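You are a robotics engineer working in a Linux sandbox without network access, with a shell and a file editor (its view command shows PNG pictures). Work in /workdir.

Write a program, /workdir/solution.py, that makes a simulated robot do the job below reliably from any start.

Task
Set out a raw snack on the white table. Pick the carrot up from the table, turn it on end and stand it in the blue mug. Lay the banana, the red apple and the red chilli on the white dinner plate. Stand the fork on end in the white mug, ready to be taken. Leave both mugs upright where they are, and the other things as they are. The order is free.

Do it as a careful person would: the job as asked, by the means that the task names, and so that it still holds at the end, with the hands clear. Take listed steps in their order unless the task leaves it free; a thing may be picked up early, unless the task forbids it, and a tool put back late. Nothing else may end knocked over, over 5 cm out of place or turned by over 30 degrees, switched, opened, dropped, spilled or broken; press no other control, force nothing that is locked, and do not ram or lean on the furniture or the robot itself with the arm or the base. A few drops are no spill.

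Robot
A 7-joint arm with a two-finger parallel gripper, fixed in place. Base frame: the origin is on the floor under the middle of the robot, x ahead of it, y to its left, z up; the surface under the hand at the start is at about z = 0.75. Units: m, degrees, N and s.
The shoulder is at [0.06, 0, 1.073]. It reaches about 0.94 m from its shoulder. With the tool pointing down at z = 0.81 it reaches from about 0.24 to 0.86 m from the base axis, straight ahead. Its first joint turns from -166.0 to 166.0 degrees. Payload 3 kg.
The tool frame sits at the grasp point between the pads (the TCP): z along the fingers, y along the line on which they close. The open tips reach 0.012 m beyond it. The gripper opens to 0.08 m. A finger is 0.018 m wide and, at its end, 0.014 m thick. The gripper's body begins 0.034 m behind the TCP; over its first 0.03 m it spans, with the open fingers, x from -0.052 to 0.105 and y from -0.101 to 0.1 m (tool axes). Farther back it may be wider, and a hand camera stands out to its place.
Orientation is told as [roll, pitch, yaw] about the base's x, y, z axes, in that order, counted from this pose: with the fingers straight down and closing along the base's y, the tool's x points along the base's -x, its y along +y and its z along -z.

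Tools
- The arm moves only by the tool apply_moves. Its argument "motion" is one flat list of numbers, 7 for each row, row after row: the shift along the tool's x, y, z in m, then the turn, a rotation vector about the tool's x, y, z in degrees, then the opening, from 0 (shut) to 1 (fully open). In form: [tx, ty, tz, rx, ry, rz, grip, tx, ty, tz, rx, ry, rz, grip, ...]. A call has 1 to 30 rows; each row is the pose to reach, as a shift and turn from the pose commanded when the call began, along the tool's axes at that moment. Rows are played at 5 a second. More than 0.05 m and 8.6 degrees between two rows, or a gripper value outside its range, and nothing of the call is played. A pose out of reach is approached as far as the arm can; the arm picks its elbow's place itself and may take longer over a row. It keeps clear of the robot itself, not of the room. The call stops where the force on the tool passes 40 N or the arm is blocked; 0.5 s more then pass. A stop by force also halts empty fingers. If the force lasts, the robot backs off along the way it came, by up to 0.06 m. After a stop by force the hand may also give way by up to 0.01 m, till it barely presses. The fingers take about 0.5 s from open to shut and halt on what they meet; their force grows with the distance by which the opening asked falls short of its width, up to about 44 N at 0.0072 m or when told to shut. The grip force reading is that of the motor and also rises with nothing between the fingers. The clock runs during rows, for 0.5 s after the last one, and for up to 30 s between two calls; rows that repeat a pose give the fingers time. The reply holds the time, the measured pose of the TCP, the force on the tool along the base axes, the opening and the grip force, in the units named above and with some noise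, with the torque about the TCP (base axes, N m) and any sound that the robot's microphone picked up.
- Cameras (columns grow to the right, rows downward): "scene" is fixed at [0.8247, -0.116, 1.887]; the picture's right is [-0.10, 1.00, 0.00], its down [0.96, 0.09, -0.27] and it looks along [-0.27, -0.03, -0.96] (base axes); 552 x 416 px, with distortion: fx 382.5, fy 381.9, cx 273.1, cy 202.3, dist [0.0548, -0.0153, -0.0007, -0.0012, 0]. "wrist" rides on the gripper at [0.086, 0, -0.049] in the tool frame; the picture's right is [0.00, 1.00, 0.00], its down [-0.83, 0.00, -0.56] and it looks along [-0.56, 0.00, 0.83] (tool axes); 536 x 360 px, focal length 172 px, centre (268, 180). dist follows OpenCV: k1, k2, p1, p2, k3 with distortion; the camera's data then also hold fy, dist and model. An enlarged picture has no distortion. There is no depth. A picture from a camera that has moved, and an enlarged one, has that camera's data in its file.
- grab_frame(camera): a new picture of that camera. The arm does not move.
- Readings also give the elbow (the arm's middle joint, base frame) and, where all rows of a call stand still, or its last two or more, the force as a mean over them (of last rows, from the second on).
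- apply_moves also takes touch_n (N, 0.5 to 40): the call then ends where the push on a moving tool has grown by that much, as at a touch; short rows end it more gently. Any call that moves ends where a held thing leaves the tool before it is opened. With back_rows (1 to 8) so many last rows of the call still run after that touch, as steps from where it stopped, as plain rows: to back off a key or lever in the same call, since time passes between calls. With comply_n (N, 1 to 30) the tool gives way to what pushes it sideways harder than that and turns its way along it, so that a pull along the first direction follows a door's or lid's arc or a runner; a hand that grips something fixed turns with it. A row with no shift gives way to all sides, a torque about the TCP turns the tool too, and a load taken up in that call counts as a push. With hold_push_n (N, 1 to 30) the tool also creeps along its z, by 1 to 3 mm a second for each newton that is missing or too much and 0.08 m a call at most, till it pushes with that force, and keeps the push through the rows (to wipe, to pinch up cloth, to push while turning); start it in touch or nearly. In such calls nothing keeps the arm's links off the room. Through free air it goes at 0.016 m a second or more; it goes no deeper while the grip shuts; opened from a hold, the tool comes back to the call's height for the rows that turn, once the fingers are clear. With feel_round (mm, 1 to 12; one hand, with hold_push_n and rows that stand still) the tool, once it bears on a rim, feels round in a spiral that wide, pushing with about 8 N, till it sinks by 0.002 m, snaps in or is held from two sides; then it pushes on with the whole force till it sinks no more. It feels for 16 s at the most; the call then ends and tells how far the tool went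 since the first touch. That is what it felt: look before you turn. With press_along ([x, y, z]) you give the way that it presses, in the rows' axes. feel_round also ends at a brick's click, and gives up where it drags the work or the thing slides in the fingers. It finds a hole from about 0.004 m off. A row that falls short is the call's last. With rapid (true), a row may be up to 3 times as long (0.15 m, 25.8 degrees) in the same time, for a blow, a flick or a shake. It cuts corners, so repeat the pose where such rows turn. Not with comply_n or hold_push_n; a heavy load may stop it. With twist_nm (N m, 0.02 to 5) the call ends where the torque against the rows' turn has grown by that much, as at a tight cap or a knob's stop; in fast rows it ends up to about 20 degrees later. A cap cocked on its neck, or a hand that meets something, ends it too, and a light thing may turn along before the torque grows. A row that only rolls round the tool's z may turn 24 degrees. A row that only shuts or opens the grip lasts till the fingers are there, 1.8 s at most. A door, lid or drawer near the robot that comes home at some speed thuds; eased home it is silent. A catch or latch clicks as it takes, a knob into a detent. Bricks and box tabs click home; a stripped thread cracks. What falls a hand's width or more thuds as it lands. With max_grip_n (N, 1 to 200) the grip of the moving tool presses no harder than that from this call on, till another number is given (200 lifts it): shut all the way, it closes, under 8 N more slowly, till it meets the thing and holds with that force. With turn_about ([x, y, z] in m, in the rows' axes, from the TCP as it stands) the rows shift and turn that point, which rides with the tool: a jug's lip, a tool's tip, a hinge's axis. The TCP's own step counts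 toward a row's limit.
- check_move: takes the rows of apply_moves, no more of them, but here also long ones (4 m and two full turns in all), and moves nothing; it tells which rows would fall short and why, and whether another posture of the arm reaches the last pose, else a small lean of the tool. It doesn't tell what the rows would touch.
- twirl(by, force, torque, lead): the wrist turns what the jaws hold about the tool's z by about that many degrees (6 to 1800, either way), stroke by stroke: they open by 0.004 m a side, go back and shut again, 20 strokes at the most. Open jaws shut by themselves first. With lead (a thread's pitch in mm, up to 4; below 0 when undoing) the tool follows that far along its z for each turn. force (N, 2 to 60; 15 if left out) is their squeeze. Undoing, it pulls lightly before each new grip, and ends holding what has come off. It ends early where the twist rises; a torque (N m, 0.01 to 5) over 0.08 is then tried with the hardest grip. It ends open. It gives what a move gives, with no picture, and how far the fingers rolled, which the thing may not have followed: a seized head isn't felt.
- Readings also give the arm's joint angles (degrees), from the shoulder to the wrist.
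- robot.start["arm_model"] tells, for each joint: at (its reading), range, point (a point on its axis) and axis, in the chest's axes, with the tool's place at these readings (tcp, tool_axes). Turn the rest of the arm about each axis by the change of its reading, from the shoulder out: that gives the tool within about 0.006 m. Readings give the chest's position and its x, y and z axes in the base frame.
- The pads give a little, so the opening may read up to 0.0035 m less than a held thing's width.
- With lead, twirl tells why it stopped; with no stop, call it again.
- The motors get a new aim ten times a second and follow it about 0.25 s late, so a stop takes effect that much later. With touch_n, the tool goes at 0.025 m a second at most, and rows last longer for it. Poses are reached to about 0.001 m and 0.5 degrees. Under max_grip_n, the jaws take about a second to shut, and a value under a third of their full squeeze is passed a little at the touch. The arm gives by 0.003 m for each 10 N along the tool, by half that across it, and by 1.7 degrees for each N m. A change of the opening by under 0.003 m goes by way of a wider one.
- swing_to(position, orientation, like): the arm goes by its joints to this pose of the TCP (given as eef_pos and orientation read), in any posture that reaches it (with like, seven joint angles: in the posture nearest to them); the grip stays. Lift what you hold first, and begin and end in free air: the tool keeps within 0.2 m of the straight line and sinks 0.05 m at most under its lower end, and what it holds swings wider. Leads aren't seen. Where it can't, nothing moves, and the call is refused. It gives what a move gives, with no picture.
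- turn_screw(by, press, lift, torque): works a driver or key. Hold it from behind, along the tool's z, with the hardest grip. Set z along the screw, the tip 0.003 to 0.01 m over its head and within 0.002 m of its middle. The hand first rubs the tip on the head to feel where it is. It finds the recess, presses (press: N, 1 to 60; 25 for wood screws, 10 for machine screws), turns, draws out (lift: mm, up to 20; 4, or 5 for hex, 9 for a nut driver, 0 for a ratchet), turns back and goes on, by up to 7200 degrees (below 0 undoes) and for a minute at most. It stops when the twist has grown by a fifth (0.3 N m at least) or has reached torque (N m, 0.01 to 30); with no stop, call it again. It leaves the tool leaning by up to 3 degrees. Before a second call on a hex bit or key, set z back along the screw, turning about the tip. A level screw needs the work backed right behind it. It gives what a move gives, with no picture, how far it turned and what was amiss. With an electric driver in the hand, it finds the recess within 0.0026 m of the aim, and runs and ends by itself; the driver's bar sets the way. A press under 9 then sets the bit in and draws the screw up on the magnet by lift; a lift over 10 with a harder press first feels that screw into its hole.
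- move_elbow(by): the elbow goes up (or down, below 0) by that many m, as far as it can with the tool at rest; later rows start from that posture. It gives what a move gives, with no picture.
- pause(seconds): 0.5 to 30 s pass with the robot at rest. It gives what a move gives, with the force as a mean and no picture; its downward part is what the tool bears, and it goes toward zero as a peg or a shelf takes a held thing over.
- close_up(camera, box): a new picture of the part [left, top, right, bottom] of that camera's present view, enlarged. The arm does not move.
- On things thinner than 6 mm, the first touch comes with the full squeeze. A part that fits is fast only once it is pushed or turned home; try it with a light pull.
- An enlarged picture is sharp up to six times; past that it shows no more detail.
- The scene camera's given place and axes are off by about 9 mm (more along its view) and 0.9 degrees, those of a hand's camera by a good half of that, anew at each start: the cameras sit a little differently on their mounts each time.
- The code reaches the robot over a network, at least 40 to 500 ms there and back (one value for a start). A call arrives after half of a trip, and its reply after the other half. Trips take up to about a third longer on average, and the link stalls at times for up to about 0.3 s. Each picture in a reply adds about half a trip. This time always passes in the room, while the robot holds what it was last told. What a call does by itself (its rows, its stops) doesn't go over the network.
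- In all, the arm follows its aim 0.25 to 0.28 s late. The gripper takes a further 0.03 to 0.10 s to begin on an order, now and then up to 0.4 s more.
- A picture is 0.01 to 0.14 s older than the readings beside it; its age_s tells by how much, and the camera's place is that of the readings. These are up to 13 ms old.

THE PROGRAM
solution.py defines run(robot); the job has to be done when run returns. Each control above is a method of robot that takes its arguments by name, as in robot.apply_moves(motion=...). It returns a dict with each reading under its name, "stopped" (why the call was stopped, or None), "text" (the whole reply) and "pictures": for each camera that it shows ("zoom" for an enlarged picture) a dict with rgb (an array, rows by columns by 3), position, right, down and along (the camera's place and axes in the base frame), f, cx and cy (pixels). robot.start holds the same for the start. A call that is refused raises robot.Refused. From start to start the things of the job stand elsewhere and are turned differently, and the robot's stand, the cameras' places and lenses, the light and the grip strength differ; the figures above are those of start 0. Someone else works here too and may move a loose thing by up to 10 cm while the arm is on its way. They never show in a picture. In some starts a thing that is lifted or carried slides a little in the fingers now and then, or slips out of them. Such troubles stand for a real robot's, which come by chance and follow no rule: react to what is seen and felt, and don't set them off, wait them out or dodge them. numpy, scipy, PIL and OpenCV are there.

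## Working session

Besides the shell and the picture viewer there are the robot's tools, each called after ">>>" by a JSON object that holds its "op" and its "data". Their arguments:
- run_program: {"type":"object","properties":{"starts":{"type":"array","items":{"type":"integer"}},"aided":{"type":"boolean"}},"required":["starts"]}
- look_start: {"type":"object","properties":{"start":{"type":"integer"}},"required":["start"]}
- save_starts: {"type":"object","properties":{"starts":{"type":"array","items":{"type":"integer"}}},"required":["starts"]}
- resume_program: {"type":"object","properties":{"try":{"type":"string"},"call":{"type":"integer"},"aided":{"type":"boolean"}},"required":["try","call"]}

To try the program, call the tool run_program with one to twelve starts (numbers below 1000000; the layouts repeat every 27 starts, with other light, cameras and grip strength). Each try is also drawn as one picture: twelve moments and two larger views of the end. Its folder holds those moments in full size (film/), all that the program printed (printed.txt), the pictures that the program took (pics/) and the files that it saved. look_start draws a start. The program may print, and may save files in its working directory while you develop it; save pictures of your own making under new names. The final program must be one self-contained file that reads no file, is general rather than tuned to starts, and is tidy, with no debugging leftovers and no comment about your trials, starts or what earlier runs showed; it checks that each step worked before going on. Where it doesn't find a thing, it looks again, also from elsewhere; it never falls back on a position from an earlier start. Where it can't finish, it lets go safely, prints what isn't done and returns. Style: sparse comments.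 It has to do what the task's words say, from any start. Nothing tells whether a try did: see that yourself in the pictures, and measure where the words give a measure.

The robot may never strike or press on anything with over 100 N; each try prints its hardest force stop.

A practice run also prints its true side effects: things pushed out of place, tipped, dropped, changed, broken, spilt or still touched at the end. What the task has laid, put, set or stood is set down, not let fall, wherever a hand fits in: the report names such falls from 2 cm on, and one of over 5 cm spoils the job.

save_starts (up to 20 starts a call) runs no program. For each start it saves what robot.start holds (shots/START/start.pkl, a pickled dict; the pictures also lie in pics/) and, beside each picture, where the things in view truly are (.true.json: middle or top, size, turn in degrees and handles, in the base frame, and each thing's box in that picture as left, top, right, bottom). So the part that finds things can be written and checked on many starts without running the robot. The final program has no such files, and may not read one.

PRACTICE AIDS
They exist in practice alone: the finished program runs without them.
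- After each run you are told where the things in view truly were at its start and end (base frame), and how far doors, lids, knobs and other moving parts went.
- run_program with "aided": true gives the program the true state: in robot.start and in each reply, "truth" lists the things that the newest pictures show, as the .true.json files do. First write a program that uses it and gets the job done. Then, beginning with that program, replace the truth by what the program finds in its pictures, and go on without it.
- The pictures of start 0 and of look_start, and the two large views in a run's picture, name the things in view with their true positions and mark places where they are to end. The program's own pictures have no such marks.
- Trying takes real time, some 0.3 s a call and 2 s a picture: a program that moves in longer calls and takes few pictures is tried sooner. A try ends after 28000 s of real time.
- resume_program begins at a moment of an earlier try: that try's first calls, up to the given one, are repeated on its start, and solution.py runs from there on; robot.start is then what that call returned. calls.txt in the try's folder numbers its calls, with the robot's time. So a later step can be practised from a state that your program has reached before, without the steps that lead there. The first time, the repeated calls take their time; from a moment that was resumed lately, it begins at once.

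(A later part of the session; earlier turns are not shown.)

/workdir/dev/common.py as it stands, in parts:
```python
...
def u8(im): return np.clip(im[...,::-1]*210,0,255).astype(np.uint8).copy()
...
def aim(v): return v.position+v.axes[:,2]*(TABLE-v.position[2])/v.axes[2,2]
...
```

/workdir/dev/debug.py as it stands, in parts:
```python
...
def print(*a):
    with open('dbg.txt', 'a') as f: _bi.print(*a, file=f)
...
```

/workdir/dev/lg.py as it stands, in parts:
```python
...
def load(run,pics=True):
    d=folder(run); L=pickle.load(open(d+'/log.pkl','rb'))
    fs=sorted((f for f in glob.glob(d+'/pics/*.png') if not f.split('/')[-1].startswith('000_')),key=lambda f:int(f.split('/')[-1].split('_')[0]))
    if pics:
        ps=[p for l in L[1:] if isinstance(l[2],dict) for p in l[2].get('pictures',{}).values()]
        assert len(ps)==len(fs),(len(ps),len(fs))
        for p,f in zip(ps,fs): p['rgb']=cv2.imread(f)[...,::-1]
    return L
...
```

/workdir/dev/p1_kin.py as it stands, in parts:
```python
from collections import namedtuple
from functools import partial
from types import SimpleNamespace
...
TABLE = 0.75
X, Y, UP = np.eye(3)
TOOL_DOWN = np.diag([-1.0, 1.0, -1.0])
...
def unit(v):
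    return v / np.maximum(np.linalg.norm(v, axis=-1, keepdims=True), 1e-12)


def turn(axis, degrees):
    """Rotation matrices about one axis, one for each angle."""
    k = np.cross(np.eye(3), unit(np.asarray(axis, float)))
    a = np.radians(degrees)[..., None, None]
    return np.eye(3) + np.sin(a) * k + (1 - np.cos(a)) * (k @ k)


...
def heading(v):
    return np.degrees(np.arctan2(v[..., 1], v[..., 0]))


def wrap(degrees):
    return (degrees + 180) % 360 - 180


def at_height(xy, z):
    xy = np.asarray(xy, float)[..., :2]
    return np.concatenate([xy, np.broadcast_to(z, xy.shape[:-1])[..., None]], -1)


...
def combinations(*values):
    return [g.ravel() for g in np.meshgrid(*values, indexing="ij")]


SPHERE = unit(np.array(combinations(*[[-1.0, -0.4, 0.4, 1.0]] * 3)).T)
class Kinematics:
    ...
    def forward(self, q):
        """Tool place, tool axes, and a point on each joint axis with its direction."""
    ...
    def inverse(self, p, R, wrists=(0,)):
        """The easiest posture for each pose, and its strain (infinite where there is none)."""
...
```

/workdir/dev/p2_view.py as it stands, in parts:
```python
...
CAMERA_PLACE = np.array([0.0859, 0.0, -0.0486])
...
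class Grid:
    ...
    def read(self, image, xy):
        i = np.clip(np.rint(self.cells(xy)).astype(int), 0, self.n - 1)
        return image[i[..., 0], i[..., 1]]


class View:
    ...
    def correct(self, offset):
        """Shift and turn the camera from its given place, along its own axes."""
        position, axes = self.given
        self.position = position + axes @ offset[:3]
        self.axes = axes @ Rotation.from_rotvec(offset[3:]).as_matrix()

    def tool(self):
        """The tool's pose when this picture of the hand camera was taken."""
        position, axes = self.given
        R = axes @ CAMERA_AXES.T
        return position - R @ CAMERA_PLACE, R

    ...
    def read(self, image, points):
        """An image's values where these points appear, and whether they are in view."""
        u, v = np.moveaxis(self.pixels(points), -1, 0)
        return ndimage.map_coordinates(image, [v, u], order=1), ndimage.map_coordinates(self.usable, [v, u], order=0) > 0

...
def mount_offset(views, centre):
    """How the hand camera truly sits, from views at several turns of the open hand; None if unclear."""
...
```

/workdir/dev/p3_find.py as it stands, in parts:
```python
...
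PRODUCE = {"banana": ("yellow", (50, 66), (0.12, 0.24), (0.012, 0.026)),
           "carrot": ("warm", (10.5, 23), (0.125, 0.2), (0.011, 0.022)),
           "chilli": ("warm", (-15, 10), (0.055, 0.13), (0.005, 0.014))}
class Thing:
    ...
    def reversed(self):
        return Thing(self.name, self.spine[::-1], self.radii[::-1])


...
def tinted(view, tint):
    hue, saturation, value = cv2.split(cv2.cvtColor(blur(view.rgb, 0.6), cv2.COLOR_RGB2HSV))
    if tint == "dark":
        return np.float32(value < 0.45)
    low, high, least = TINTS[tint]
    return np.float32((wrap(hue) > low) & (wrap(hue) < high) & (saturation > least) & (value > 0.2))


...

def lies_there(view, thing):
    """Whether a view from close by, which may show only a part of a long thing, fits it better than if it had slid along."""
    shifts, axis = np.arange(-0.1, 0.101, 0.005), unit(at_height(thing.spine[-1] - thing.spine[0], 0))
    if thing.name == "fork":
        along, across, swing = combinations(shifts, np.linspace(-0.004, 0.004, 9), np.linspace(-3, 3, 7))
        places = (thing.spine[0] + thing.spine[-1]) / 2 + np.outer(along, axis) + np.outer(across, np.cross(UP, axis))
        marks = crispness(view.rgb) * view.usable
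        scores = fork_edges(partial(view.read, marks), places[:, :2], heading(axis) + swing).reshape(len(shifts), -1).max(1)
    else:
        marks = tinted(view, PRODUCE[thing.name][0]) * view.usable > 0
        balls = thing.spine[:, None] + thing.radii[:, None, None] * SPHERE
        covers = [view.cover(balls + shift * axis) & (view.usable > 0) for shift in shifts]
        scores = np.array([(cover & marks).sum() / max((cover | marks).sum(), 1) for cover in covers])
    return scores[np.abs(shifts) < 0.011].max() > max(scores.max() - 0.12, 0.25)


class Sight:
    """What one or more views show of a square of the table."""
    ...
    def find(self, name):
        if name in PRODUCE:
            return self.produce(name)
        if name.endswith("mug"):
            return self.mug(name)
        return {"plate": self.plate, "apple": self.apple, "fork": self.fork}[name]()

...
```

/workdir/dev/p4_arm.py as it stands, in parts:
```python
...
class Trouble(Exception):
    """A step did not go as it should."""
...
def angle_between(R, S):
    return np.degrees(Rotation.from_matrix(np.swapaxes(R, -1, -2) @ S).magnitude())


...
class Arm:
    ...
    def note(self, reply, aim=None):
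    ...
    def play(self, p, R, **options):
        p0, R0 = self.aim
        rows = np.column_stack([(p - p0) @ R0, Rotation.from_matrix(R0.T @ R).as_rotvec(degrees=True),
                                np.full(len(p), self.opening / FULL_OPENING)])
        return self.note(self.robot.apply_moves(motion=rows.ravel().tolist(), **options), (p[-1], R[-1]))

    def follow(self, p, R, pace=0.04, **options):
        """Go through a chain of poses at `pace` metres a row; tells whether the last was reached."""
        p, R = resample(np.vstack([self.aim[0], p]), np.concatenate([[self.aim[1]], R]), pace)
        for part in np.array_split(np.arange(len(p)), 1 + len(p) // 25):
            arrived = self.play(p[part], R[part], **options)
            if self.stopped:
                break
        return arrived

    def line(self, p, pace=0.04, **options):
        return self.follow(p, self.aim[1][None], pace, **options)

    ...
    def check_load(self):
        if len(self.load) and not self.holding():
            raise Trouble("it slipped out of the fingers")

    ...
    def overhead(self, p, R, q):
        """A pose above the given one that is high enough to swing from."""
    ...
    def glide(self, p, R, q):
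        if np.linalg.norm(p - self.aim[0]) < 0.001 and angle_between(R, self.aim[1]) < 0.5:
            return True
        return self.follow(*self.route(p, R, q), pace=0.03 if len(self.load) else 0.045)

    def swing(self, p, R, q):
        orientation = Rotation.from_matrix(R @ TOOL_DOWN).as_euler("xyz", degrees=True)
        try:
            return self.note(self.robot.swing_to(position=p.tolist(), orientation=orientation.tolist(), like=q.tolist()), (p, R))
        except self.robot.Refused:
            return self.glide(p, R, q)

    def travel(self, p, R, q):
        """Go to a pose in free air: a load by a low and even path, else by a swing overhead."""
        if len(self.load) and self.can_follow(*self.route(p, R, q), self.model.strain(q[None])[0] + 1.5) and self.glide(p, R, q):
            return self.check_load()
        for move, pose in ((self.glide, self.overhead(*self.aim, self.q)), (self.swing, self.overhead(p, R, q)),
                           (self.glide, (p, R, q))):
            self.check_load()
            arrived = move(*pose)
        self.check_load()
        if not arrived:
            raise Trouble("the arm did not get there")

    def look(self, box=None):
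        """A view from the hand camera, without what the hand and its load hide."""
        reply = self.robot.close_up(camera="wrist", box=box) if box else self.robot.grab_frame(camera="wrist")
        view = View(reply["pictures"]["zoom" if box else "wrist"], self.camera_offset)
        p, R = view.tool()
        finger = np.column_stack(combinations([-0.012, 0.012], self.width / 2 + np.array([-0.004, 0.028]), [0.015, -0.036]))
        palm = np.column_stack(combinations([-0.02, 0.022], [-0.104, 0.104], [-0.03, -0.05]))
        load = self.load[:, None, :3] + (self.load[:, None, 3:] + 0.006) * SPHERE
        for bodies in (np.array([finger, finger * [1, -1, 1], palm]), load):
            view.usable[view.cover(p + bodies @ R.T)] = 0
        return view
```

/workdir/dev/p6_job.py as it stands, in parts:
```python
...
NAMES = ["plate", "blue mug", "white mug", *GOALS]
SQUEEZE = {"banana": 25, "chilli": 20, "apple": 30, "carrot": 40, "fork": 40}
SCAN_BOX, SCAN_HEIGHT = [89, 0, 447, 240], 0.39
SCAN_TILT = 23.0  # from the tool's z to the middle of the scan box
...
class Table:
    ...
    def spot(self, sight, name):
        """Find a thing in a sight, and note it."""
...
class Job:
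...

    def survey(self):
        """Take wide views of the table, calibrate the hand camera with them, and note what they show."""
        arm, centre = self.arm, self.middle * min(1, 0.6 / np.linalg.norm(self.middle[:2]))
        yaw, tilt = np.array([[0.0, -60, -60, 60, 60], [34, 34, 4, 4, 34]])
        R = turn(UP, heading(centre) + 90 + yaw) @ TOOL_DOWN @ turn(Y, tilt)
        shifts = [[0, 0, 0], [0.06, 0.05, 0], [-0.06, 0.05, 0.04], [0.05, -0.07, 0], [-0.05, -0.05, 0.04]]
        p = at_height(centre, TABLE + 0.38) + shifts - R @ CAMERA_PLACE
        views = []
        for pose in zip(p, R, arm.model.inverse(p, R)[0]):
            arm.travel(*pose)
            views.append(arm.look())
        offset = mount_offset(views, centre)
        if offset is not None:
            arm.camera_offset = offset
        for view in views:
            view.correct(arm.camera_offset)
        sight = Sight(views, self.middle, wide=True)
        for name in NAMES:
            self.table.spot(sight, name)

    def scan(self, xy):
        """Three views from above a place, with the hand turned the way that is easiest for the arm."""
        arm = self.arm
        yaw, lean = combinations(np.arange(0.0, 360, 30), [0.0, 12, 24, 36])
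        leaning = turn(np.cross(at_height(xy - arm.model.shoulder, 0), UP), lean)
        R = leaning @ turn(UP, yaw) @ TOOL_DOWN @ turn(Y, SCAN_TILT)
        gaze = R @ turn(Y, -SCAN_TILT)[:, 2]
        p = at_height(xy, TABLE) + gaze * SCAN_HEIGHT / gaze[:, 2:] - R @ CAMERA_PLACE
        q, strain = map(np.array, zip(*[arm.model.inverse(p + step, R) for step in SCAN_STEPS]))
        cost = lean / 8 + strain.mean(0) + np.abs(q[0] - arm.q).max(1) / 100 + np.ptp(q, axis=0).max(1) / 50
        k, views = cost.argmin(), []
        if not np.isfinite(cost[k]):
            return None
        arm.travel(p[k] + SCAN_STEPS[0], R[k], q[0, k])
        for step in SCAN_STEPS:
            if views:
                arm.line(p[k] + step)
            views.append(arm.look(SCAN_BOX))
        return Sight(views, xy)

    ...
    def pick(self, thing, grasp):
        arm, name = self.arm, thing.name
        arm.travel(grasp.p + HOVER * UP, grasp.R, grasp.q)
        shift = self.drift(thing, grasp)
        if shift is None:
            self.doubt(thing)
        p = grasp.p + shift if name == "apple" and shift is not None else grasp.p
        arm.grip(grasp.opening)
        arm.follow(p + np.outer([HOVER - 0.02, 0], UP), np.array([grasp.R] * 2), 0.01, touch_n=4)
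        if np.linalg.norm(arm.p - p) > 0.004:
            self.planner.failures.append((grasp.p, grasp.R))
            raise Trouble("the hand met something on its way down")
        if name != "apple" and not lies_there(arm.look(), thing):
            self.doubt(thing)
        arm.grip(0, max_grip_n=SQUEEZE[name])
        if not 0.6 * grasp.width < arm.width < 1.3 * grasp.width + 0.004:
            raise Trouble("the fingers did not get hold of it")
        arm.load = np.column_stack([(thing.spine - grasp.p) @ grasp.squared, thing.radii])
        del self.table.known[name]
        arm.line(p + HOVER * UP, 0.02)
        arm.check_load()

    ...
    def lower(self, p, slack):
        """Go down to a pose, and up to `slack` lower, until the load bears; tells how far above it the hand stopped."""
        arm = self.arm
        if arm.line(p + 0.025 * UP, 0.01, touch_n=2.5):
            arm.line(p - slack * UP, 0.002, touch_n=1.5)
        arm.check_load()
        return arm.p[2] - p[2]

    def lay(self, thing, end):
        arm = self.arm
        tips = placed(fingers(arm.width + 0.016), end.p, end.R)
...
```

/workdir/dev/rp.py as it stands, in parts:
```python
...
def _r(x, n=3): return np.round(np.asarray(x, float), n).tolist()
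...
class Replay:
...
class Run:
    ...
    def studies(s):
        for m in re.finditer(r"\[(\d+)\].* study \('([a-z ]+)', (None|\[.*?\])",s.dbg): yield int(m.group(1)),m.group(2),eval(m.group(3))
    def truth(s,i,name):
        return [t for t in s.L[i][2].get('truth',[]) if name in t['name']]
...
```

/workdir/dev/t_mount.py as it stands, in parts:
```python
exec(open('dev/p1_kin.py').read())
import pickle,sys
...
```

```bash
cd /workdir && cat > dev/t_piv2.py <<'EOF'
exec(open('dev/rp.py').read())
what='fork'
for a in sys.argv[1:]:
  for d in sorted(glob.glob(f'runs/{int(a):03d}_start*'),key=lambda d:int(d.split('start')[1])):
    run=f"{a}:{d.split('start')[1]}"; L=lg.load(run,False); hold=None; out=[]
    for i,(n,kw,r,tag) in enumerate(L):
        if not isinstance(r,dict) or 'eef_pos' not in r: continue
        T=[t for t in r.get('truth',[]) if t['name']==what]
        p=np.array(r['eef_pos']); R=Rotation.from_euler('xyz',r['orientation'],degrees=True).as_matrix()@TOOL_DOWN
        if kw.get('max_grip_n') and T and np.linalg.norm(T[0]['centre']-p)<.08 and r['grip_width']>.002:
            hold=True; out.append(f"\n{run} [{i}] F={r['grasp_force']} w={r['grip_width']}"); a0=None
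        if 'release' in tag: hold=None
        if hold and T and 'handles' in T[0]:
            h=(np.array(T[0]['handles'][0])-T[0]['centre'])@R; an=np.degrees(np.arctan2(h[2],h[0])); a0=an if a0 is None else a0
            out.append(f"{wrap(an-a0):.0f}")
    print(*out,end='')
EOF
python3 dev/t_piv2.py 9 10 11 12; python3 dev/lg.py pics 12:17 231 235 285;  python3 dev/lg.py calls 12:17 490 497 | cut -c1-170
```

```text
9:1 [171] F=44.1 w=0.008 0 -2 -0 -1 -2 0
9:3 [167] F=43.9 w=0.0083 0 0 -9 
9:3 [197] F=43.5 w=0.0084 0 -4 -3 -4 -4 -4 -2
9:9 [168] F=31.5 w=0.0079 0 0 -18 
9:9 [192] F=30.8 w=0.0078 0 -0 -0 2 1 -0
9:15 [272] F=21.5 w=0.0081 0 -2 -1 -1 -1 0
10:2 [94] F=34.3 w=0.0212 0 -0 2 2 0 
10:2 [121] F=34.0 w=0.0069 0 2 1 1 1 -0 1
10:9 [73] F=31.2 w=0.007 0 2 0 2 2 2
10:11 [72] F=34.5 w=0.0064 0 -2 
10:11 [117] F=34.6 w=0.0071 0 -1 
10:11 [141] F=34.9 w=0.0068 0 -0 
10:11 [165] F=35.1 w=0.0071 0 2 -1 0 0 1 0
10:20 [72] F=41.7 w=0.0207 0 -0 -0 -0 -1 
10:20 [99] F=41.9 w=0.022 0 0 0 0 0
11:4 [166] F=40.2 w=0.0212 0 0 0 -0 0 
11:4 [193] F=38.3 w=0.0069 0 -0 -0 2 0 -0
11:6 [185] F=41.7 w=0.0069 0 0 1 0 1 0
11:7 [174] F=35.6 w=0.007 0 2 0 0 2 -0
11:8 [167] F=32.8 w=0.0066 0 0 0 0 0 1 0
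12:13 [167] F=40.8 w=0.0072 0 2 1 0 0 0 1
12:16 [197] F=38.1 w=0.0071 0 -0 0 1 1 1 1
12:17 [281] F=20.7 w=0.0076 0 0 1 -0 -0 -0 -0 0 0 -0 0 2 2 1 1 1 1 1 1 2 1 0 0 2 0 
12:17 [337] F=20.8 w=0.0072 0 0 0 -0 2 2 -0 1 -0 -0 -0 -1 -0 0 1 0 0 0 0 2 -0 2 
12:17 [412] F=20.8 w=0.0071 0 0 2 2 0 2 2 1 3 1 2 2 2 1 1 1 1 1 1 2 2 0 
12:17 [465] F=21.2 w=0.0077 0 -0 1 0 -0 2 2 1 2 0 -0 1 -0 1 1 1 1 1 1 -1 2 
12:17 [517] F=21.0 w=0.0078 0 -0 1 0 -0 2 0 2 0 1 2 0 0 -1 1 1 1 1 1 2 0 
12:17 [618] F=20.8 w=0.0072 0 2 -0 0 0 0 -0 1 -0 0 0 0 -0 1 1 1 1 1 2 0 0 -0 
12:17 [671] F=20.9 w=0.0072 0 0 0 1 3 0 0 1 2 3 1 1 0 2 2 2 2 2 1 0 2 0 
12:17 [724] F=20.6 w=0.0073 0 0 0 -0 2 1 -0 1 -0 2 2 -0 2 1 1 1 1 1 -0 2 -0 2 
12:17 [777] F=21.0 w=0.0069 0 0 1 0 -0 -0 -1 1 2 1 -0 0 2 1 -1 -1 -1 -1 1 2 -0 -0 
12:17 [830] F=21.4 w=0.0074 0 0 0 1 -0 -0 0 -1 0 2 0 0 0 2 -1 -1 -1 -1 2 2 0 2
12:18 [199] F=41.8 w=0.0061 0 -0 1 0 -1 -1 0
12:19 [200] F=32.8 w=0.0084 0 2 -0 -0 -0 -0
12:21 [168] F=30.1 w=0.0071 0 1 1 1 1 1 1
12:22 [172] F=28.2 w=0.0068 0 0 1 1 1 1
12:24 [169] F=25.5 w=0.0215 0 0 0 0 -0 
12:24 [196] F=25.2 w=0.0215 0 0 0 0 0 
12:24 [223] F=25.2 w=0.0072 0 0 2 2 -0 0
12:26 [168] F=37.0 w=0.0066 0 0 -1 1 1 1 -0490 apply /carry/scene/glide 4 1021.8 [-0.1746, 0.3954, 1.1238] 0.0077 20.8 [0.0, 0.6, 0.2] [0.02, 0.0, 0.01] 
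491 apply /let_go/line 2 1023.0 [-0.1746, 0.3954, 1.1238] 0.0077 21.6 [0.4, -0.1, 1.0] [-0.01, 0.02, 0.01] 
492 apply /let_go/glide 17 1027.8 [0.2809, 0.436, 0.9924] 0.0077 21.2 [-0.3, -0.1, -1.2] [-0.02, -0.06, 0.0] 
493 apply /let_go/glide 17 1032.0 [0.5317, 0.1038, 0.8776] 0.0077 21.1 [-0.6, -0.7, 0.4] [0.03, -0.05, 0.01] 
494 apply /let_go/lay/lower/line 10 1036.4 [0.5312, 0.1033, 0.7946] 0.0077 21.6 [0.9, 0.3, -1.1] [0.01, -0.04, 0.04] 
495 apply /let_go/release/grip 1 1037.6 [0.5312, 0.1034, 0.7945] 0.0237 0.1 [-0.3, 0.0, 0.0] [0.01, 0.02, -0.02] 
496 apply /let_go/release/line 8 1040.0 [0.5318, 0.1046, 0.8881] 0.0237 0.1 [-0.3, -0.7, 0.4] [0.0, 0.01, -0.02] 
497 apply /let_go/release/grip 1 1041.5 [0.5319, 0.1046, 0.888] 0.08 0.0 [-0.1, 0.6, 0.9] [0.03, -0.01, 0.03] 
```

View /workdir/view/a.png

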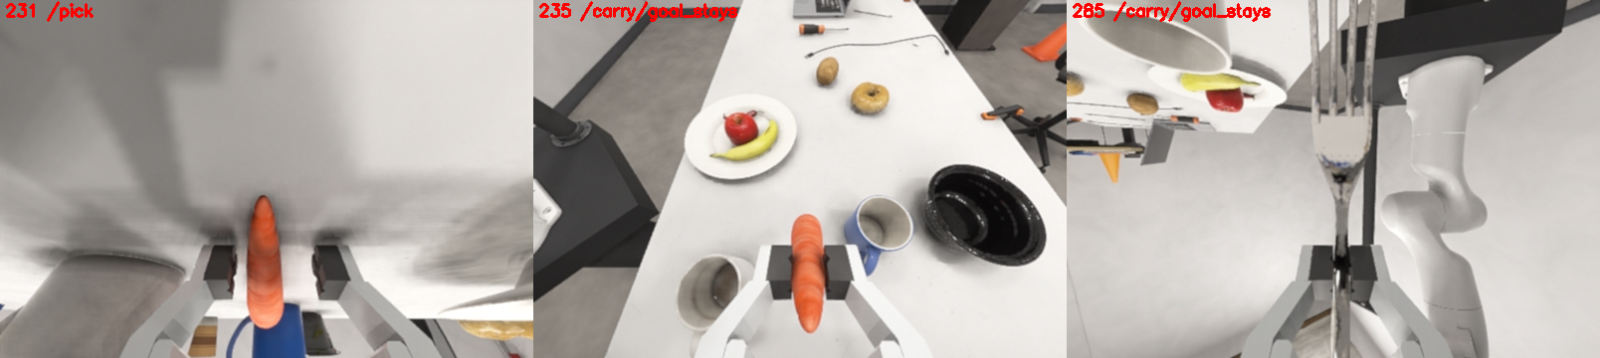

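```bash
cd /workdir && python3 dev/lg.py calls 12:19 126 136 | cut -c1-170; python3 dev/lg.py truth 12:19 carrot 129 130 131 132 133 134; grep -n -A6 "plan ('carrot" runs/012_start19/dbg.txt | cut -c1-170 | head -8; python3 dev/lg.py calls 12:16 66 78 | cut -c1-170; python3 dev/lg.py truth 12:16 chilli 70 71 72 73 74 75 76;  python3 dev/lg.py pics 12:19 130 133 162; cp view/a.png view/b.png; python3 dev/lg.py pics 12:16 68 71 96
```

```text
126 apply /scan/line 4 262.6 [0.3884, 0.1233, 1.0626] 0.0798 0.1 [0.7, 0.2, -0.2] [0.01, 0.01, -0.01] 
127 close /scan 0       
128 swing /pick/swing 0 272.9 [0.3059, 0.0519, 0.945] 0.0798 0.1 [0.0, -0.8, 0.4] [-0.02, 0.03, -0.03] 
129 apply /pick/glide 3 274.4 [0.3067, 0.052, 0.8776] 0.0798 0.1 [-0.7, 0.7, 0.1] [0.04, -0.01, -0.04] 
130 grab_ /pick/drift 0       
131 apply /pick/grip 1 276.2 [0.3067, 0.052, 0.8775] 0.0407 0.0 [0.3, -0.4, -0.6] [0.0, -0.02, 0.05] 
132 apply /pick 13 281.6 [0.3063, 0.0522, 0.7675] 0.0407 0.1 [-0.3, -1.1, 0.6] [0.03, 0.0, 0.0] 
133 grab_ /pick 0       
134 apply /pick/grip 1 283.4 [0.3063, 0.0522, 0.7675] 0.0001 18.6 [1.1, -0.5, 0.1] [0.02, -0.02, 0.03] 
135 apply /let_go/release/grip 1 284.7 [0.3063, 0.0522, 0.7675] 0.0161 0.1 [-0.2, 0.2, 0.1] [0.01, 0.0, 0.04] 
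136 apply /let_go/release/line 10 287.5 [0.3059, 0.0514, 0.8901] 0.0161 0.1 [0.0, -0.2, 0.2] [0.01, -0.02, 0.01] 
129 {'name': 'carrot', 'centre': [0.321, 0.072, 0.766], 'size': [0.167, 0.033, 0.032], 'yaw': 57.0, 'tilt': 0, 'foot_top_z': [0.75, 0.782]}
130 {'name': 'carrot', 'centre': [0.321, 0.072, 0.766], 'size': [0.167, 0.033, 0.032], 'yaw': 57.0, 'tilt': 0, 'foot_top_z': [0.75, 0.782]}
131 {'name': 'carrot', 'centre': [0.321, 0.072, 0.766], 'size': [0.167, 0.033, 0.032], 'yaw': 57.0, 'tilt': 0, 'foot_top_z': [0.75, 0.782]}
132 {'name': 'carrot', 'centre': [0.366, 0.155, 0.766], 'size': [0.167, 0.033, 0.032], 'yaw': 58.0, 'tilt': 0, 'foot_top_z': [0.75, 0.782]}
133 {'name': 'carrot', 'centre': [0.366, 0.155, 0.766], 'size': [0.167, 0.033, 0.032], 'yaw': 58.0, 'tilt': 0, 'foot_top_z': [0.75, 0.782]}
134 {'name': 'carrot', 'centre': [0.366, 0.155, 0.766], 'size': [0.167, 0.033, 0.032], 'yaw': 58.0, 'tilt': 0, 'foot_top_z': [0.75, 0.782]}
29:[127] t=263 cpu=2.5 plan ('carrot', '', 'g', 5.5, [0.306, 0.051, 0.768], 'tilt', 15, 14, 'open', 0.041, 'end', 8.3, [0.508, -0.013, 0.87], 61, [-21, 13, 1, 121, 41, 93
30-[130] t=274 cpu=0.2 drift ('carrot', True)
31-carrot: the fingers did not get hold of it
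32-[144] t=299 cpu=3.1 study ('blue mug', [0.512, -0.03, 0.845], [], ['apple'])
33-[150] t=309 cpu=2.3 study ('carrot', [0.379, 0.176, 0.763], [], ['apple'])
34-[156] t=319 cpu=2.2 study ('carrot', [0.379, 0.175, 0.763], [], ['apple'])
35:[156] t=319 cpu=2.9 plan ('carrot', '', 'g', 3.6, [0.352, 0.132, 0.766], 'tilt', 28, 28, 'open', 0.041, 'end', 6.6, [0.511, -0.01, 0.871], 47, [-16, 0, 0, 136, 48, 69,
36-[159] t=330 cpu=0.1 drift ('carrot', True)
66 swing /pick/swing 0 138.9 [0.8074, 0.3978, 0.9457] 0.0796 0.1 [-0.2, 0.6, 0.2] [0.02, -0.04, -0.03] 
67 apply /pick/glide 3 140.2 [0.8076, 0.3976, 0.8761] 0.0796 0.0 [0.8, 1.1, -0.2] [-0.01, -0.02, -0.05] 
68 grab_ /pick/drift 0       
69 apply /pick/grip 1 142.8 [0.8075, 0.3977, 0.8761] 0.0465 0.1 [0.3, -0.1, 0.4] [0.0, 0.0, 0.01] 
70 apply /pick 13 148.1 [0.8069, 0.3971, 0.766] 0.0465 0.0 [0.4, -0.1, -0.5] [0.02, 0.02, 0.03] 
71 grab_ /pick 0       
72 apply /pick/grip 1 150.8 [0.8069, 0.3972, 0.7661] 0.0142 18.6 [0.6, -0.3, -0.6] [-0.01, -0.01, 0.0] 
73 apply /pick/line 7 153.0 [0.8073, 0.3972, 0.8752] 0.0142 18.9 [-0.3, 0.6, -0.3] [-0.01, -0.01, 0.02] 
74 apply /carry/goal_stays/glide 22 158.4 [0.2848, 0.3167, 0.8922] 0.014 18.1 [0.3, 0.2, -0.9] [-0.06, -0.02, 0.0] 
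75 grab_ /carry/goal_stays 0       
76 apply /lay/lower/line 10 163.3 [0.2846, 0.3171, 0.8072] 0.0138 19.9 [0.1, 0.2, 0.0] [0.02, 0.01, 0.02] 
77 apply /lay/lower/line 14 167.0 [0.2837, 0.3171, 0.7829] 0.001 0.5 [-0.3, -0.8, 3.7] [-0.03, -0.01, 0.01] stopped in row 14: the held thing left the tool; t
78 apply /let_go/release/grip 1 168.6 [0.2834, 0.3171, 0.7831] 0.0165 0.0 [-0.2, 0.5, 1.9] [-0.02, 0.0, 0.01] 
70 {'name': 'chilli', 'centre': [0.799, 0.422, 0.759], 'size': [0.11, 0.037, 0.018], 'yaw': 90.0, 'tilt': 1, 'foot_top_z': [0.749, 0.769]}
71 {'name': 'chilli', 'centre': [0.799, 0.422, 0.759], 'size': [0.11, 0.037, 0.018], 'yaw': 90.0, 'tilt': 1, 'foot_top_z': [0.749, 0.769]}
72 {'name': 'chilli', 'centre': [0.812, 0.427, 0.759], 'size': [0.11, 0.037, 0.018], 'yaw': 64.0, 'tilt': 1, 'foot_top_z': [0.749, 0.769]}
73 {'name': 'chilli', 'centre': [0.812, 0.427, 0.868], 'size': [0.11, 0.037, 0.018], 'yaw': 64.0, 'tilt': 1, 'foot_top_z': [0.858, 0.878]}
74 {'name': 'chilli', 'centre': [0.268, 0.342, 0.885], 'size': [0.11, 0.037, 0.018], 'yaw': 107.0, 'tilt': 2, 'foot_top_z': [0.875, 0.896]}
75 {'name': 'chilli', 'centre': [0.268, 0.342, 0.885], 'size': [0.11, 0.037, 0.018], 'yaw': 107.0, 'tilt': 2, 'foot_top_z': [0.875, 0.896]}
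76 {'name': 'chilli', 'centre': [0.267, 0.342, 0.797], 'size': [0.11, 0.037, 0.018], 'yaw': 107.0, 'tilt': 4, 'foot_top_z': [0.784, 0.809]}
```

```bash
cd /workdir && python3 -c "
import cv2,numpy as np
cv2.imwrite('view/a.png',np.vstack([cv2.imread('view/b.png'),cv2.imread('view/a.png')]))"
```

```text
(no output)
```

View /workdir/view/a.png

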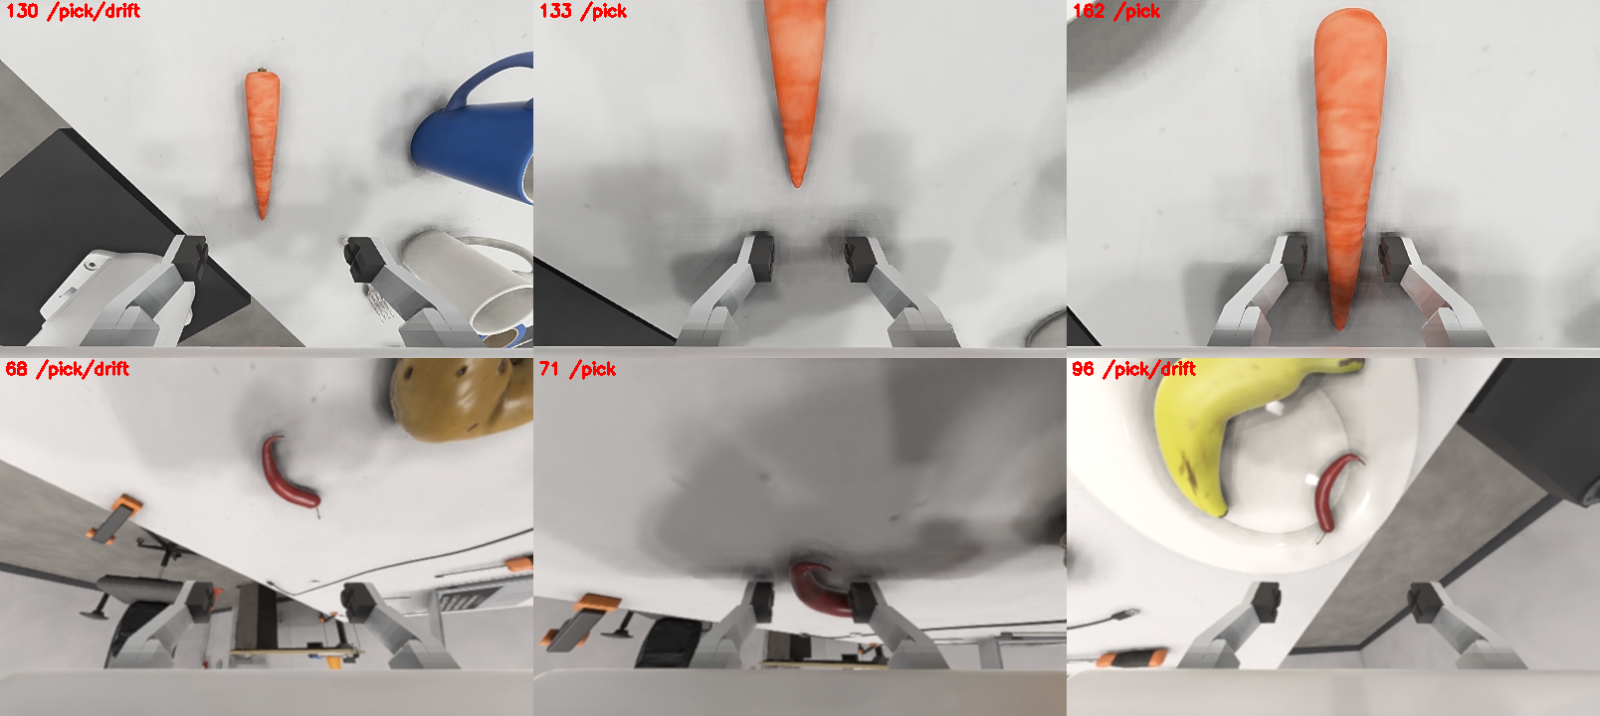

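```bash
cd /workdir && python3 - <<'EOF'
def sub(f,old,new):
    s=open(f).read(); assert old in s,(f,old); open(f,'w').write(s.replace(old,new))
A='dev/p4_arm.py'; J='dev/p6_job.py'; F='dev/p3_find.py'
sub(A,"""            arrived = self.play(p[part], R[part], **options)
            if self.stopped:
                break
        return arrived
""","""            arrived = self.play(p[part], R[part], **options)
            if self.stopped or np.linalg.norm(self.p - p[part[-1]]) > 0.01 or angle_between(self.R, R[part[-1]]) > 2.5:
                break
        return arrived
""")
sub(A,"""        except self.robot.Refused:
            return self.glide(p, R, q)
""","""        except self.robot.Refused:
            if abs(q[0] - self.q[0]) < 70:
                return self.glide(p, R, q)
        halfway = (q + self.q) / 2
        ps, Rs = self.model.forward(halfway[None])[:2]
        return self.swing(at_height(ps[0], max(p[2], self.p[2])), Rs[0], halfway) and self.swing(p, R, q)
""")
sub(A,"""        \"\"\"Go to a pose in free air: a load by a low and even path, else by a swing overhead.\"\"\"
""","""        \"\"\"Go to a pose in free air: a load by a low and even path, else by a swing overhead.\"\"\"
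        if np.linalg.norm(self.model.forward(q[None])[0] - p) > 0.01:
            raise Trouble("the pose is out of reach")
""")
sub(A,"""    def look(self, box=None):
        \"\"\"A view from the hand camera, without what the hand and its load hide.\"\"\"
""","""    def look(self, box=None, mask_load=True):
        \"\"\"A view from the hand camera, without what the hand and its load hide.\"\"\"
""")
sub(A,"""        for bodies in (np.array([finger, finger * [1, -1, 1], palm]), load):
""","""        for bodies in (np.array([finger, finger * [1, -1, 1], palm]), load if mask_load else load[:0]):
""")
sub(J,s_old:=open(J).read().split('    def survey(self):')[1].split('    def scan(self')[0],'''
        """Take wide views of the table, calibrate the hand camera with them, and note what they show."""
        arm, facing = self.arm, turn(UP, heading(self.middle))
        for out, twist in ((0.55, 90), (0.5, 60), (0.45, 120)):
            centre, views = facing @ [out, 0, TABLE], []
            R = facing @ turn(UP, twist + SURVEY[:, 3]) @ TOOL_DOWN @ turn(Y, SURVEY[:, 4])
            p = centre + SURVEY[:, :3] @ facing.T - R @ CAMERA_PLACE
            for pose in zip(p, R, arm.model.inverse(p, R)[0]):
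                with suppress(Trouble):
                    arm.travel(*pose)
                    views.append(arm.look())
            offset = mount_offset(views, centre) if len(views) > 3 else None
            if offset is not None:
                break
        else:
            raise Trouble("the hand camera could not be calibrated")
        arm.camera_offset = offset
        for view in views:
            view.correct(offset)
        sight = Sight(views, self.middle, wide=True)
        for name in NAMES:
            self.table.spot(sight, name)

''')
sub(J,"""SCAN_BOX, SCAN_HEIGHT =""","""# Wide views: the camera's place (outward, to the left, over the table), the hand's turn and its tilt.
SURVEY = np.array([[0, 0, 0.38, 0, 34], [0.06, 0.05, 0.38, -60, 34], [-0.06, 0.05, 0.42, -60, 4],
                   [0.05, -0.07, 0.38, 60, 4], [-0.05, -0.05, 0.42, 60, 34]])
SCAN_BOX, SCAN_HEIGHT =""")
sub('dev/p1_kin.py',"from functools","from contextlib import suppress\nfrom functools")
sub(J,"""- R @ CAMERA_PLACE
        q, strain = map(""","""- R @ CAMERA_PLACE
        if len(arm.load):
            p += 0.14 * unit(at_height(R[:, :, 1], 0))  # to see past the load
        q, strain = map(""")
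sub(J,"""        if arm.line(p + 0.025 * UP, 0.01, touch_n=2.5):
            arm.line(p - slack * UP, 0.002, touch_n=1.5)
        arm.check_load()
        return arm.p[2] - p[2]
""","""        arm.line(p + 0.025 * UP, 0.01, touch_n=2.5)
        if not arm.stopped:
            arm.line(p - slack * UP, 0.002, touch_n=1.5)
        if arm.p[2] > p[2] + 0.01:
            arm.check_load()
        return arm.p[2] - p[2]
""")
sub(J,"""        if np.linalg.norm(arm.p - p) > 0.004:
            self.planner""","""        if not arm.stopped and 0.0015 < np.linalg.norm(arm.p - p) < 0.008:
            arm.line(arm.aim[0] + p - arm.p, touch_n=4)
        if np.linalg.norm(arm.p - p) > 0.004:
            self.planner""")
sub(F,"""        marks = tinted(view, PRODUCE[thing.name][0]) * view.usable > 0
        balls = thing.spine[:, None] + thing.radii[:, None, None] * SPHERE
        covers = [view.cover(balls + shift * axis) & (view.usable > 0) for shift in shifts]
        scores = np.array([(cover & marks).sum() / max((cover | marks).sum(), 1) for cover in covers])
    return scores[np.abs(shifts) < 0.011].max() > max(scores.max() - 0.12, 0.25)
""","""        marks, sideways = tinted(view, PRODUCE[thing.name][0]) > 0, np.outer([-0.005, 0, 0.005], np.cross(UP, axis))
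        scores = np.array([max(overlap(view, marks, thing.spine + shift * axis + side, thing.radii) for side in sideways)
                           for shift in shifts])
    return scores[np.abs(shifts) < 0.011].max() > max(scores.max() - 0.12, 0.25)


def slip_in_hand(view, load):
    \"\"\"How a held carrot has swung round the closing line and slid, as a turn and a shift in the tool frame.\"\"\"
    p, R = view.tool()
    labels, _ = ndimage.label(tinted(view, "warm"))
    marks = (labels > 0) & np.isin(labels, labels[view.cover(p + (0.012 * SPHERE[None]) @ R.T)])
    axis = unit(load[-1, :3] - load[0, :3])

    def motion(swing, along, deeper):
        return turn(Y, swing), turn(Y, swing) @ axis * along + deeper * UP

    def fit(slip):
        swing, shift = motion(*slip)
        return overlap(view, marks, p + (load[:, :3] @ swing.T + shift) @ R.T, load[:, 3]) - np.abs(slip) @ [0.001, 1, 2]

    slip = max(zip(*combinations(np.arange(-64.0, 65, 8), np.arange(-0.04, 0.041, 0.01), [0.0])), key=fit)
    for step in (1, 0.5, 0.5):
        slip = max(slip + step * np.column_stack(combinations([-4, 0, 4], [-0.005, 0, 0.005], [-0.004, 0, 0.004])), key=fit)
    return slip, fit(slip), fit(np.zeros(3))
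""")
sub(F,"""def lies_there(view""","""def overlap(view, marks, spine, radii):
    \"\"\"How well a chain of balls covers the marked pixels of a view and no others, from 0 to 1.\"\"\"
    cover, usable = view.cover(spine[:, None] + radii[:, None, None] * SPHERE), view.usable > 0
    return np.count_nonzero(cover & marks & usable) / max(np.count_nonzero((cover | marks) & usable), 1)


def lies_there(view""")
EOF
cat > dev/t_hand.py <<'EOF'
exec(open('dev/rp.py').read())
offs={}
for a in sys.argv[1:]:
  for d in sorted(glob.glob(f'runs/{int(a):03d}_start*'),key=lambda d:int(d.split('start')[1])):
    name=f"{a}:{d.split('start')[1]}"
    dbg=open(d+'/dbg.txt').read()
    if 'survey' not in dbg:
        _s=re.search; r=Run.__new__(Run); r.L=lg.load(name); r.dbg=dbg; r.rob=Replay(r.L); r.job=Job(r.rob); r.arm=r.job.arm
    else: r=Run(name)
    st=[(i,c) for i,n,c in r.studies() if n=='carrot' and c]
    for m in re.finditer(r"\[(\d+)\].* pick \('carrot'",dbg):
        k=int(m.group(1)); i,c=[s for s in st if s[0]<k][-1]
        t=Sight(r.scan(i).views,c).find('carrot')
        rev=[l for l in dbg.split('\n') if l.startswith(f'[{i}]') and 'plan' in l][0]
        if "'rev'" in rev: t=t.reversed()
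        rep=r.L[k-1][2]; r.arm.note(rep); p,R=r.arm.p,r.arm.R
        load=np.column_stack([(t.spine-p)@R,t.radii]); load[:,1]-=load[np.argmin(np.abs(load[:,0])),1]
        h0=(r.truth(k-1,'carrot')[0]['centre']-p)@R
        j=[j for j in range(k,len(r.L)) if r.L[j][0]=='grab_frame'][0]
        v=r.view(j); p,R=r.arm.p,r.arm.R; h=(r.truth(j,'carrot')[0]['centre']-p)@R
        t0=time.time(); slip,f,f0=slip_in_hand(v,load)
        print(name,j,'true',np.int32(np.round((h-h0)*1000)).tolist(),round(float(np.degrees(np.arctan2(h0[2],h0[0])-np.arctan2(h[2],h[0])))),'est',_r(slip*[1,1000,1000],1),round(f,2),round(f0,2),round(time.time()-t0,1), 'flip' if h0[0]<0 else '',flush=True)
EOF
OMP_NUM_THREADS=1 python3 dev/t_hand.py 12 > /tmp/a.txt & OMP_NUM_THREADS=1 python3 dev/t_hand.py 10 11; wait; cat /tmp/a.txt
```

```text
10:2 39 true [0, 1, 0] 0 est [0.0, 0.0, 0.0] 0.95 0.95 0.3 
10:9 41 true [1, 0, 1] -2 est [-4.0, -7.5, -4.0] 0.96 0.94 0.3 
10:11 40 true [-1, 0, 0] 0 est [-2.0, 0.0, 0.0] 0.93 0.93 0.3 
10:20 40 true [0, 1, 1] 2 est [0.0, 7.5, 2.0] 0.94 0.75 0.3 flip
11:4 134 true [0, 0, 0] -1 est [0.0, -2.5, 0.0] 0.96 0.96 0.2 
11:6 134 true [1, 0, 0] 1 est [0.0, 0.0, 0.0] 0.94 0.94 0.4 
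11:7 134 true [0, -1, 0] -1 est [0.0, -2.5, 0.0] 0.95 0.95 0.3 
11:8 135 true [0, 0, 0] 0 est [0.0, 0.0, 0.0] 0.93 0.93 0.4 
12:13 135 true [1, 1, 0] 0 est [6.0, 0.0, -2.0] 0.95 0.9 0.3 
12:16 165 true [1, 0, 0] 0 est [0.0, -5.0, 0.0] 0.94 0.92 0.3 
12:17 235 true [5, 2, 23] 28 est [0.0, -5.0, -2.0] 0.85 0.8 0.3 flip
12:18 159 true [2, -1, 1] -1 est [0.0, -2.5, 0.0] 0.92 0.92 0.2 
12:19 168 true [0, 1, 0] 1 est [0.0, -5.0, 0.0] 0.9 0.85 0.3 
12:21 136 true [0, 0, 4] 5 est [8.0, 10.0, 0.0] 0.91 0.78 0.3 flip
12:22 140 true [0, 0, 0] 1 est [0.0, 0.0, 0.0] 0.96 0.96 0.3 
12:24 137 true [1, 0, 1] 2 est [2.0, 10.0, 0.0] 0.94 0.78 0.3 flip
12:26 136 true [0, 0, 0] 0 est [0.0, -5.0, 0.0] 0.95 0.9 0.4 
```

```bash
cd /workdir && cat > dev/t_x.py <<'EOF'
exec(open('dev/rp.py').read())
ims=[]
for name,i,c,k,js in (('12:17',225,[.387,.38],233,(231,235)),('12:24',None,None,None,None)):
    if name=='12:17': r=Run.__new__(Run); r.L=lg.load(name); r.rob=Replay(r.L); r.job=Job(r.rob); r.arm=r.job.arm
    else:
        r=Run(name); i,c=[(i,c) for i,n,c in r.studies() if n=='carrot'][0]; k=135; js=(133,137)
    t=Sight(r.scan(i).views,c).find('carrot'); print(_r(t.radii*1000,1), t.along[-1])
    r.arm.note(r.L[k-1][2]); p,R=r.arm.p,r.arm.R
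    load=np.column_stack([(t.spine-p)@R,t.radii]); load[:,1]-=load[np.argmin(np.abs(load[:,0])),1]
    for j in js:
        v=r.view(j); p,R=v.tool(); marks=tinted(v,'warm')>0; marks[:,:220]=0; marks[:,320:]=0; marks[:150]=0; axis=unit(load[-1,:3]-load[0,:3])
        row=[]
        for sw in range(-16,57,8):
            best=max((overlap(v,marks,p+(load[:,:3]@turn(Y,float(sw)).T+turn(Y,float(sw))@axis*al+dz*UP+dy*Y)@R.T,load[:,3]),al,dz,dy) for al in np.arange(-.015,.016,.005) for dz in np.arange(-.006,.007,.003) for dy in (-.002,0,.002))
            row.append(f'{sw}:{best[0]:.2f}({best[1]*1000:.0f},{best[2]*1000:.0f},{best[3]*1000:.0f})')
        print(name,j,*row)
        im=u8(v.rgb); cov=v.cover((p+load[:,:3]@R.T)[:,None]+load[:,3,None,None]*SPHERE)
        cv2.drawContours(im,cv2.findContours(cov.astype(np.uint8),cv2.RETR_LIST,cv2.CHAIN_APPROX_NONE)[0],-1,(0,255,0),1); im[v.usable==0]//=2
        ims.append(cv2.resize(im[160:,190:346],None,fx=2.5,fy=2.5))
cv2.imwrite('view/a.png',np.hstack(ims))
EOF
python3 dev/t_x.py
```

```text
[4.8, 12.0, 16.5, 16.0, 15.4, 15.0, 14.8, 13.6, 13.3, 12.5, 12.1, 11.2, 10.2, 9.9, 9.3, 7.9, 7.2, 6.1, 4.2, 3.2] 0.1573265689054941
12:17 231 -16:0.88(10,0,-2) -8:0.90(5,3,-2) 0:0.90(15,-6,-2) 8:0.71(15,-3,-2) 16:0.50(15,3,-2) 24:0.34(15,-6,-2) 32:0.55(15,-6,-2) 40:0.79(15,-6,0) 48:0.83(15,-6,0) 56:0.75(15,-6,0)
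12:17 235 -16:0.85(-5,-6,0) -8:0.87(0,-6,2) 0:0.88(-5,0,2) 8:0.83(10,-6,2) 16:0.60(15,0,2) 24:0.43(15,6,2) 32:0.69(15,-6,0) 40:0.85(15,-6,2) 48:0.66(10,-6,2) 56:0.53(5,-6,2)
[5.0, 11.6, 16.2, 16.5, 16.1, 15.1, 14.7, 14.3, 13.4, 13.0, 11.8, 12.0, 10.5, 10.3, 9.0, 8.6, 6.4, 5.4, 4.4, 3.0] 0.15369502124889306
12:24 133 -16:0.75(0,6,0) -8:0.83(0,3,0) 0:0.82(10,0,0) 8:0.67(15,6,0) 16:0.43(15,-6,-2) 24:0.58(10,0,-2) 32:0.66(5,6,-2) 40:0.70(0,6,-2) 48:0.71(-10,-6,0) 56:0.71(-5,-6,0)
12:24 137 -16:0.69(0,3,2) -8:0.82(0,6,2) 0:0.92(10,0,0) 8:0.80(15,3,0) 16:0.45(15,6,0) 24:0.57(5,0,-2) 32:0.66(5,6,0) 40:0.72(-10,6,0) 48:0.73(-15,6,0) 56:0.69(-10,-3,2)
```

View /workdir/view/a.png

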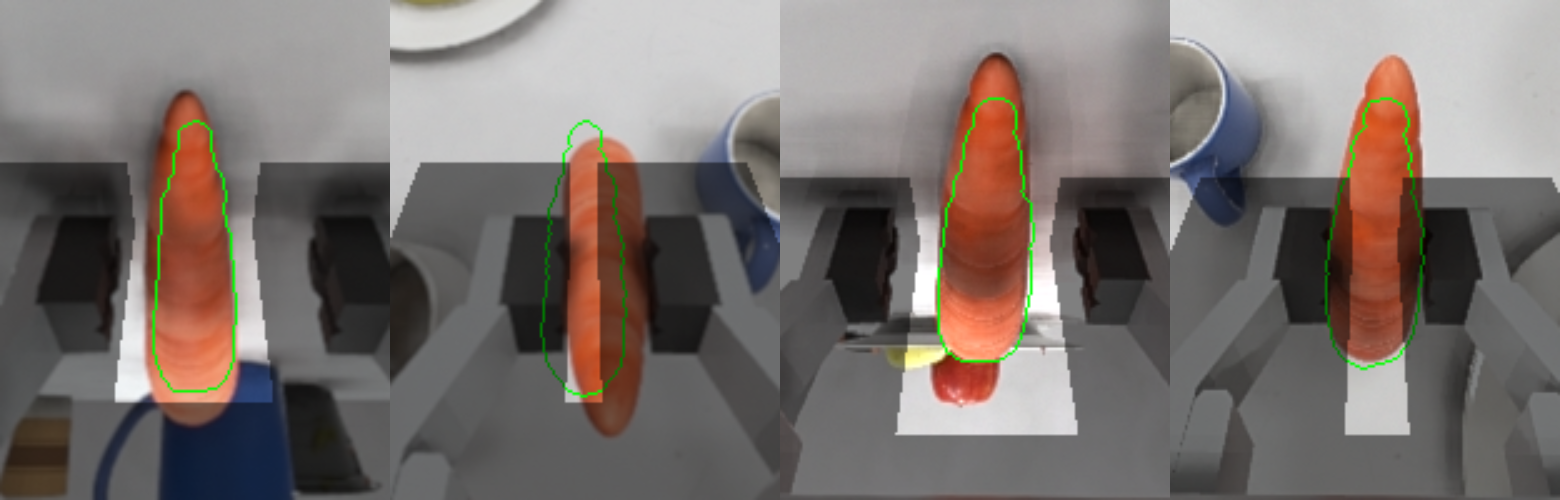

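```bash
cd /workdir && cat > dev/t_x.py <<'EOF'
exec(open('dev/rp.py').read())
for name,i,c,k,js in (('12:17',225,[.387,.38],233,(231,235)),('12:24',None,None,135,(133,137)),('12:21',None,None,134,(132,136))):
    if name=='12:17': r=Run.__new__(Run); r.L=lg.load(name); r.rob=Replay(r.L); r.job=Job(r.rob); r.arm=r.job.arm
    else:
        r=Run(name); i,c=[(i,c) for i,n,c in r.studies() if n=='carrot'][0]
    t=Sight(r.scan(i).views,c).find('carrot')
    r.arm.note(r.L[k-1][2]); p,R=r.arm.p,r.arm.R
    load=np.column_stack([(t.spine-p)@R,t.radii]); load[:,1]-=load[np.argmin(np.abs(load[:,0])),1]
    axis=unit(load[-1,:3]-load[0,:3]); load=np.vstack([load,[*(load[-1,:3]+.006*axis),.002]])
    for j in js:
        v=r.view(j); v.usable[:]=1; p,R=v.tool(); marks=tinted(v,'warm')>0; marks[:,:235]=0; marks[:,310:]=0; marks[:150]=0
        row=[]
        for sw in (-16,-8,-4,0,4,8,16,32,36,40,44,48,56):
            best=max((overlap(v,marks,p+(load[:,:3]@turn(Y,float(sw)).T+turn(Y,float(sw))@axis*al+dz*UP+dy*Y)@R.T,load[:,3]+.0005),al,dz,dy) for al in np.arange(-.01,.011,.005) for dz in np.arange(-.006,.007,.003) for dy in (-.002,0,.002))
            row.append(f'{sw}:{best[0]:.2f}({best[1]*1000:.0f},{best[2]*1000:.0f},{best[3]*1000:.0f})')
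        print(name,j,*row)
EOF
python3 dev/t_x.py
```

```text
12:17 231 -16:0.71(5,6,-2) -8:0.88(5,6,-2) -4:0.91(5,0,-2) 0:0.88(10,-6,-2) 4:0.79(10,-6,-2) 8:0.68(10,-3,-2) 16:0.48(10,6,-2) 32:0.52(10,-6,-2) 36:0.65(10,-6,-2) 40:0.77(10,-6,0) 44:0.77(10,-3,0) 48:0.74(5,-6,0) 56:0.66(0,-6,-2)
12:17 235 -16:0.53(-5,6,2) -8:0.62(-5,6,2) -4:0.66(5,-6,2) 0:0.67(5,-6,2) 4:0.64(5,-6,2) 8:0.62(10,-6,2) 16:0.44(10,0,2) 32:0.51(10,-6,2) 36:0.65(10,-6,2) 40:0.76(10,-6,2) 44:0.70(10,-6,2) 48:0.66(5,-6,2) 56:0.57(0,-6,2)
12:24 133 -16:0.73(0,6,0) -8:0.82(0,3,0) -4:0.82(0,0,0) 0:0.81(5,0,0) 4:0.75(10,0,0) 8:0.67(10,6,0) 16:0.43(10,-6,-2) 32:0.66(5,6,-2) 36:0.68(-5,3,-2) 40:0.69(-10,3,-2) 44:0.69(-10,6,-2) 48:0.68(-10,6,0) 56:0.62(-10,3,0)
12:24 137 -16:0.61(-5,6,0) -8:0.75(-5,6,0) -4:0.84(-5,6,0) 0:0.90(0,3,0) 4:0.88(5,3,0) 8:0.78(10,3,0) 16:0.48(10,6,0) 32:0.63(0,6,-2) 36:0.65(-5,6,0) 40:0.66(-10,6,0) 44:0.65(-10,6,0) 48:0.62(-10,6,0) 56:0.57(-10,3,0)
12:21 132 -16:0.59(-5,6,0) -8:0.75(-5,6,0) -4:0.84(-5,6,0) 0:0.88(0,3,0) 4:0.80(10,-3,0) 8:0.70(10,3,0) 16:0.49(10,-6,2) 32:0.76(0,0,0) 36:0.76(-5,0,0) 40:0.73(-10,-3,0) 44:0.67(-10,-3,0) 48:0.63(-10,-3,0) 56:0.54(-10,0,0)
12:21 136 -16:0.45(-5,6,0) -8:0.59(-10,6,0) -4:0.68(-10,6,0) 0:0.79(-10,6,0) 4:0.90(-5,3,0) 8:0.88(5,0,0) 16:0.63(10,-3,0) 32:0.74(-10,-6,0) 36:0.66(-10,-3,0) 40:0.59(-10,-3,0) 44:0.53(-5,3,0) 48:0.49(-10,0,0) 56:0.41(-10,3,0)
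```

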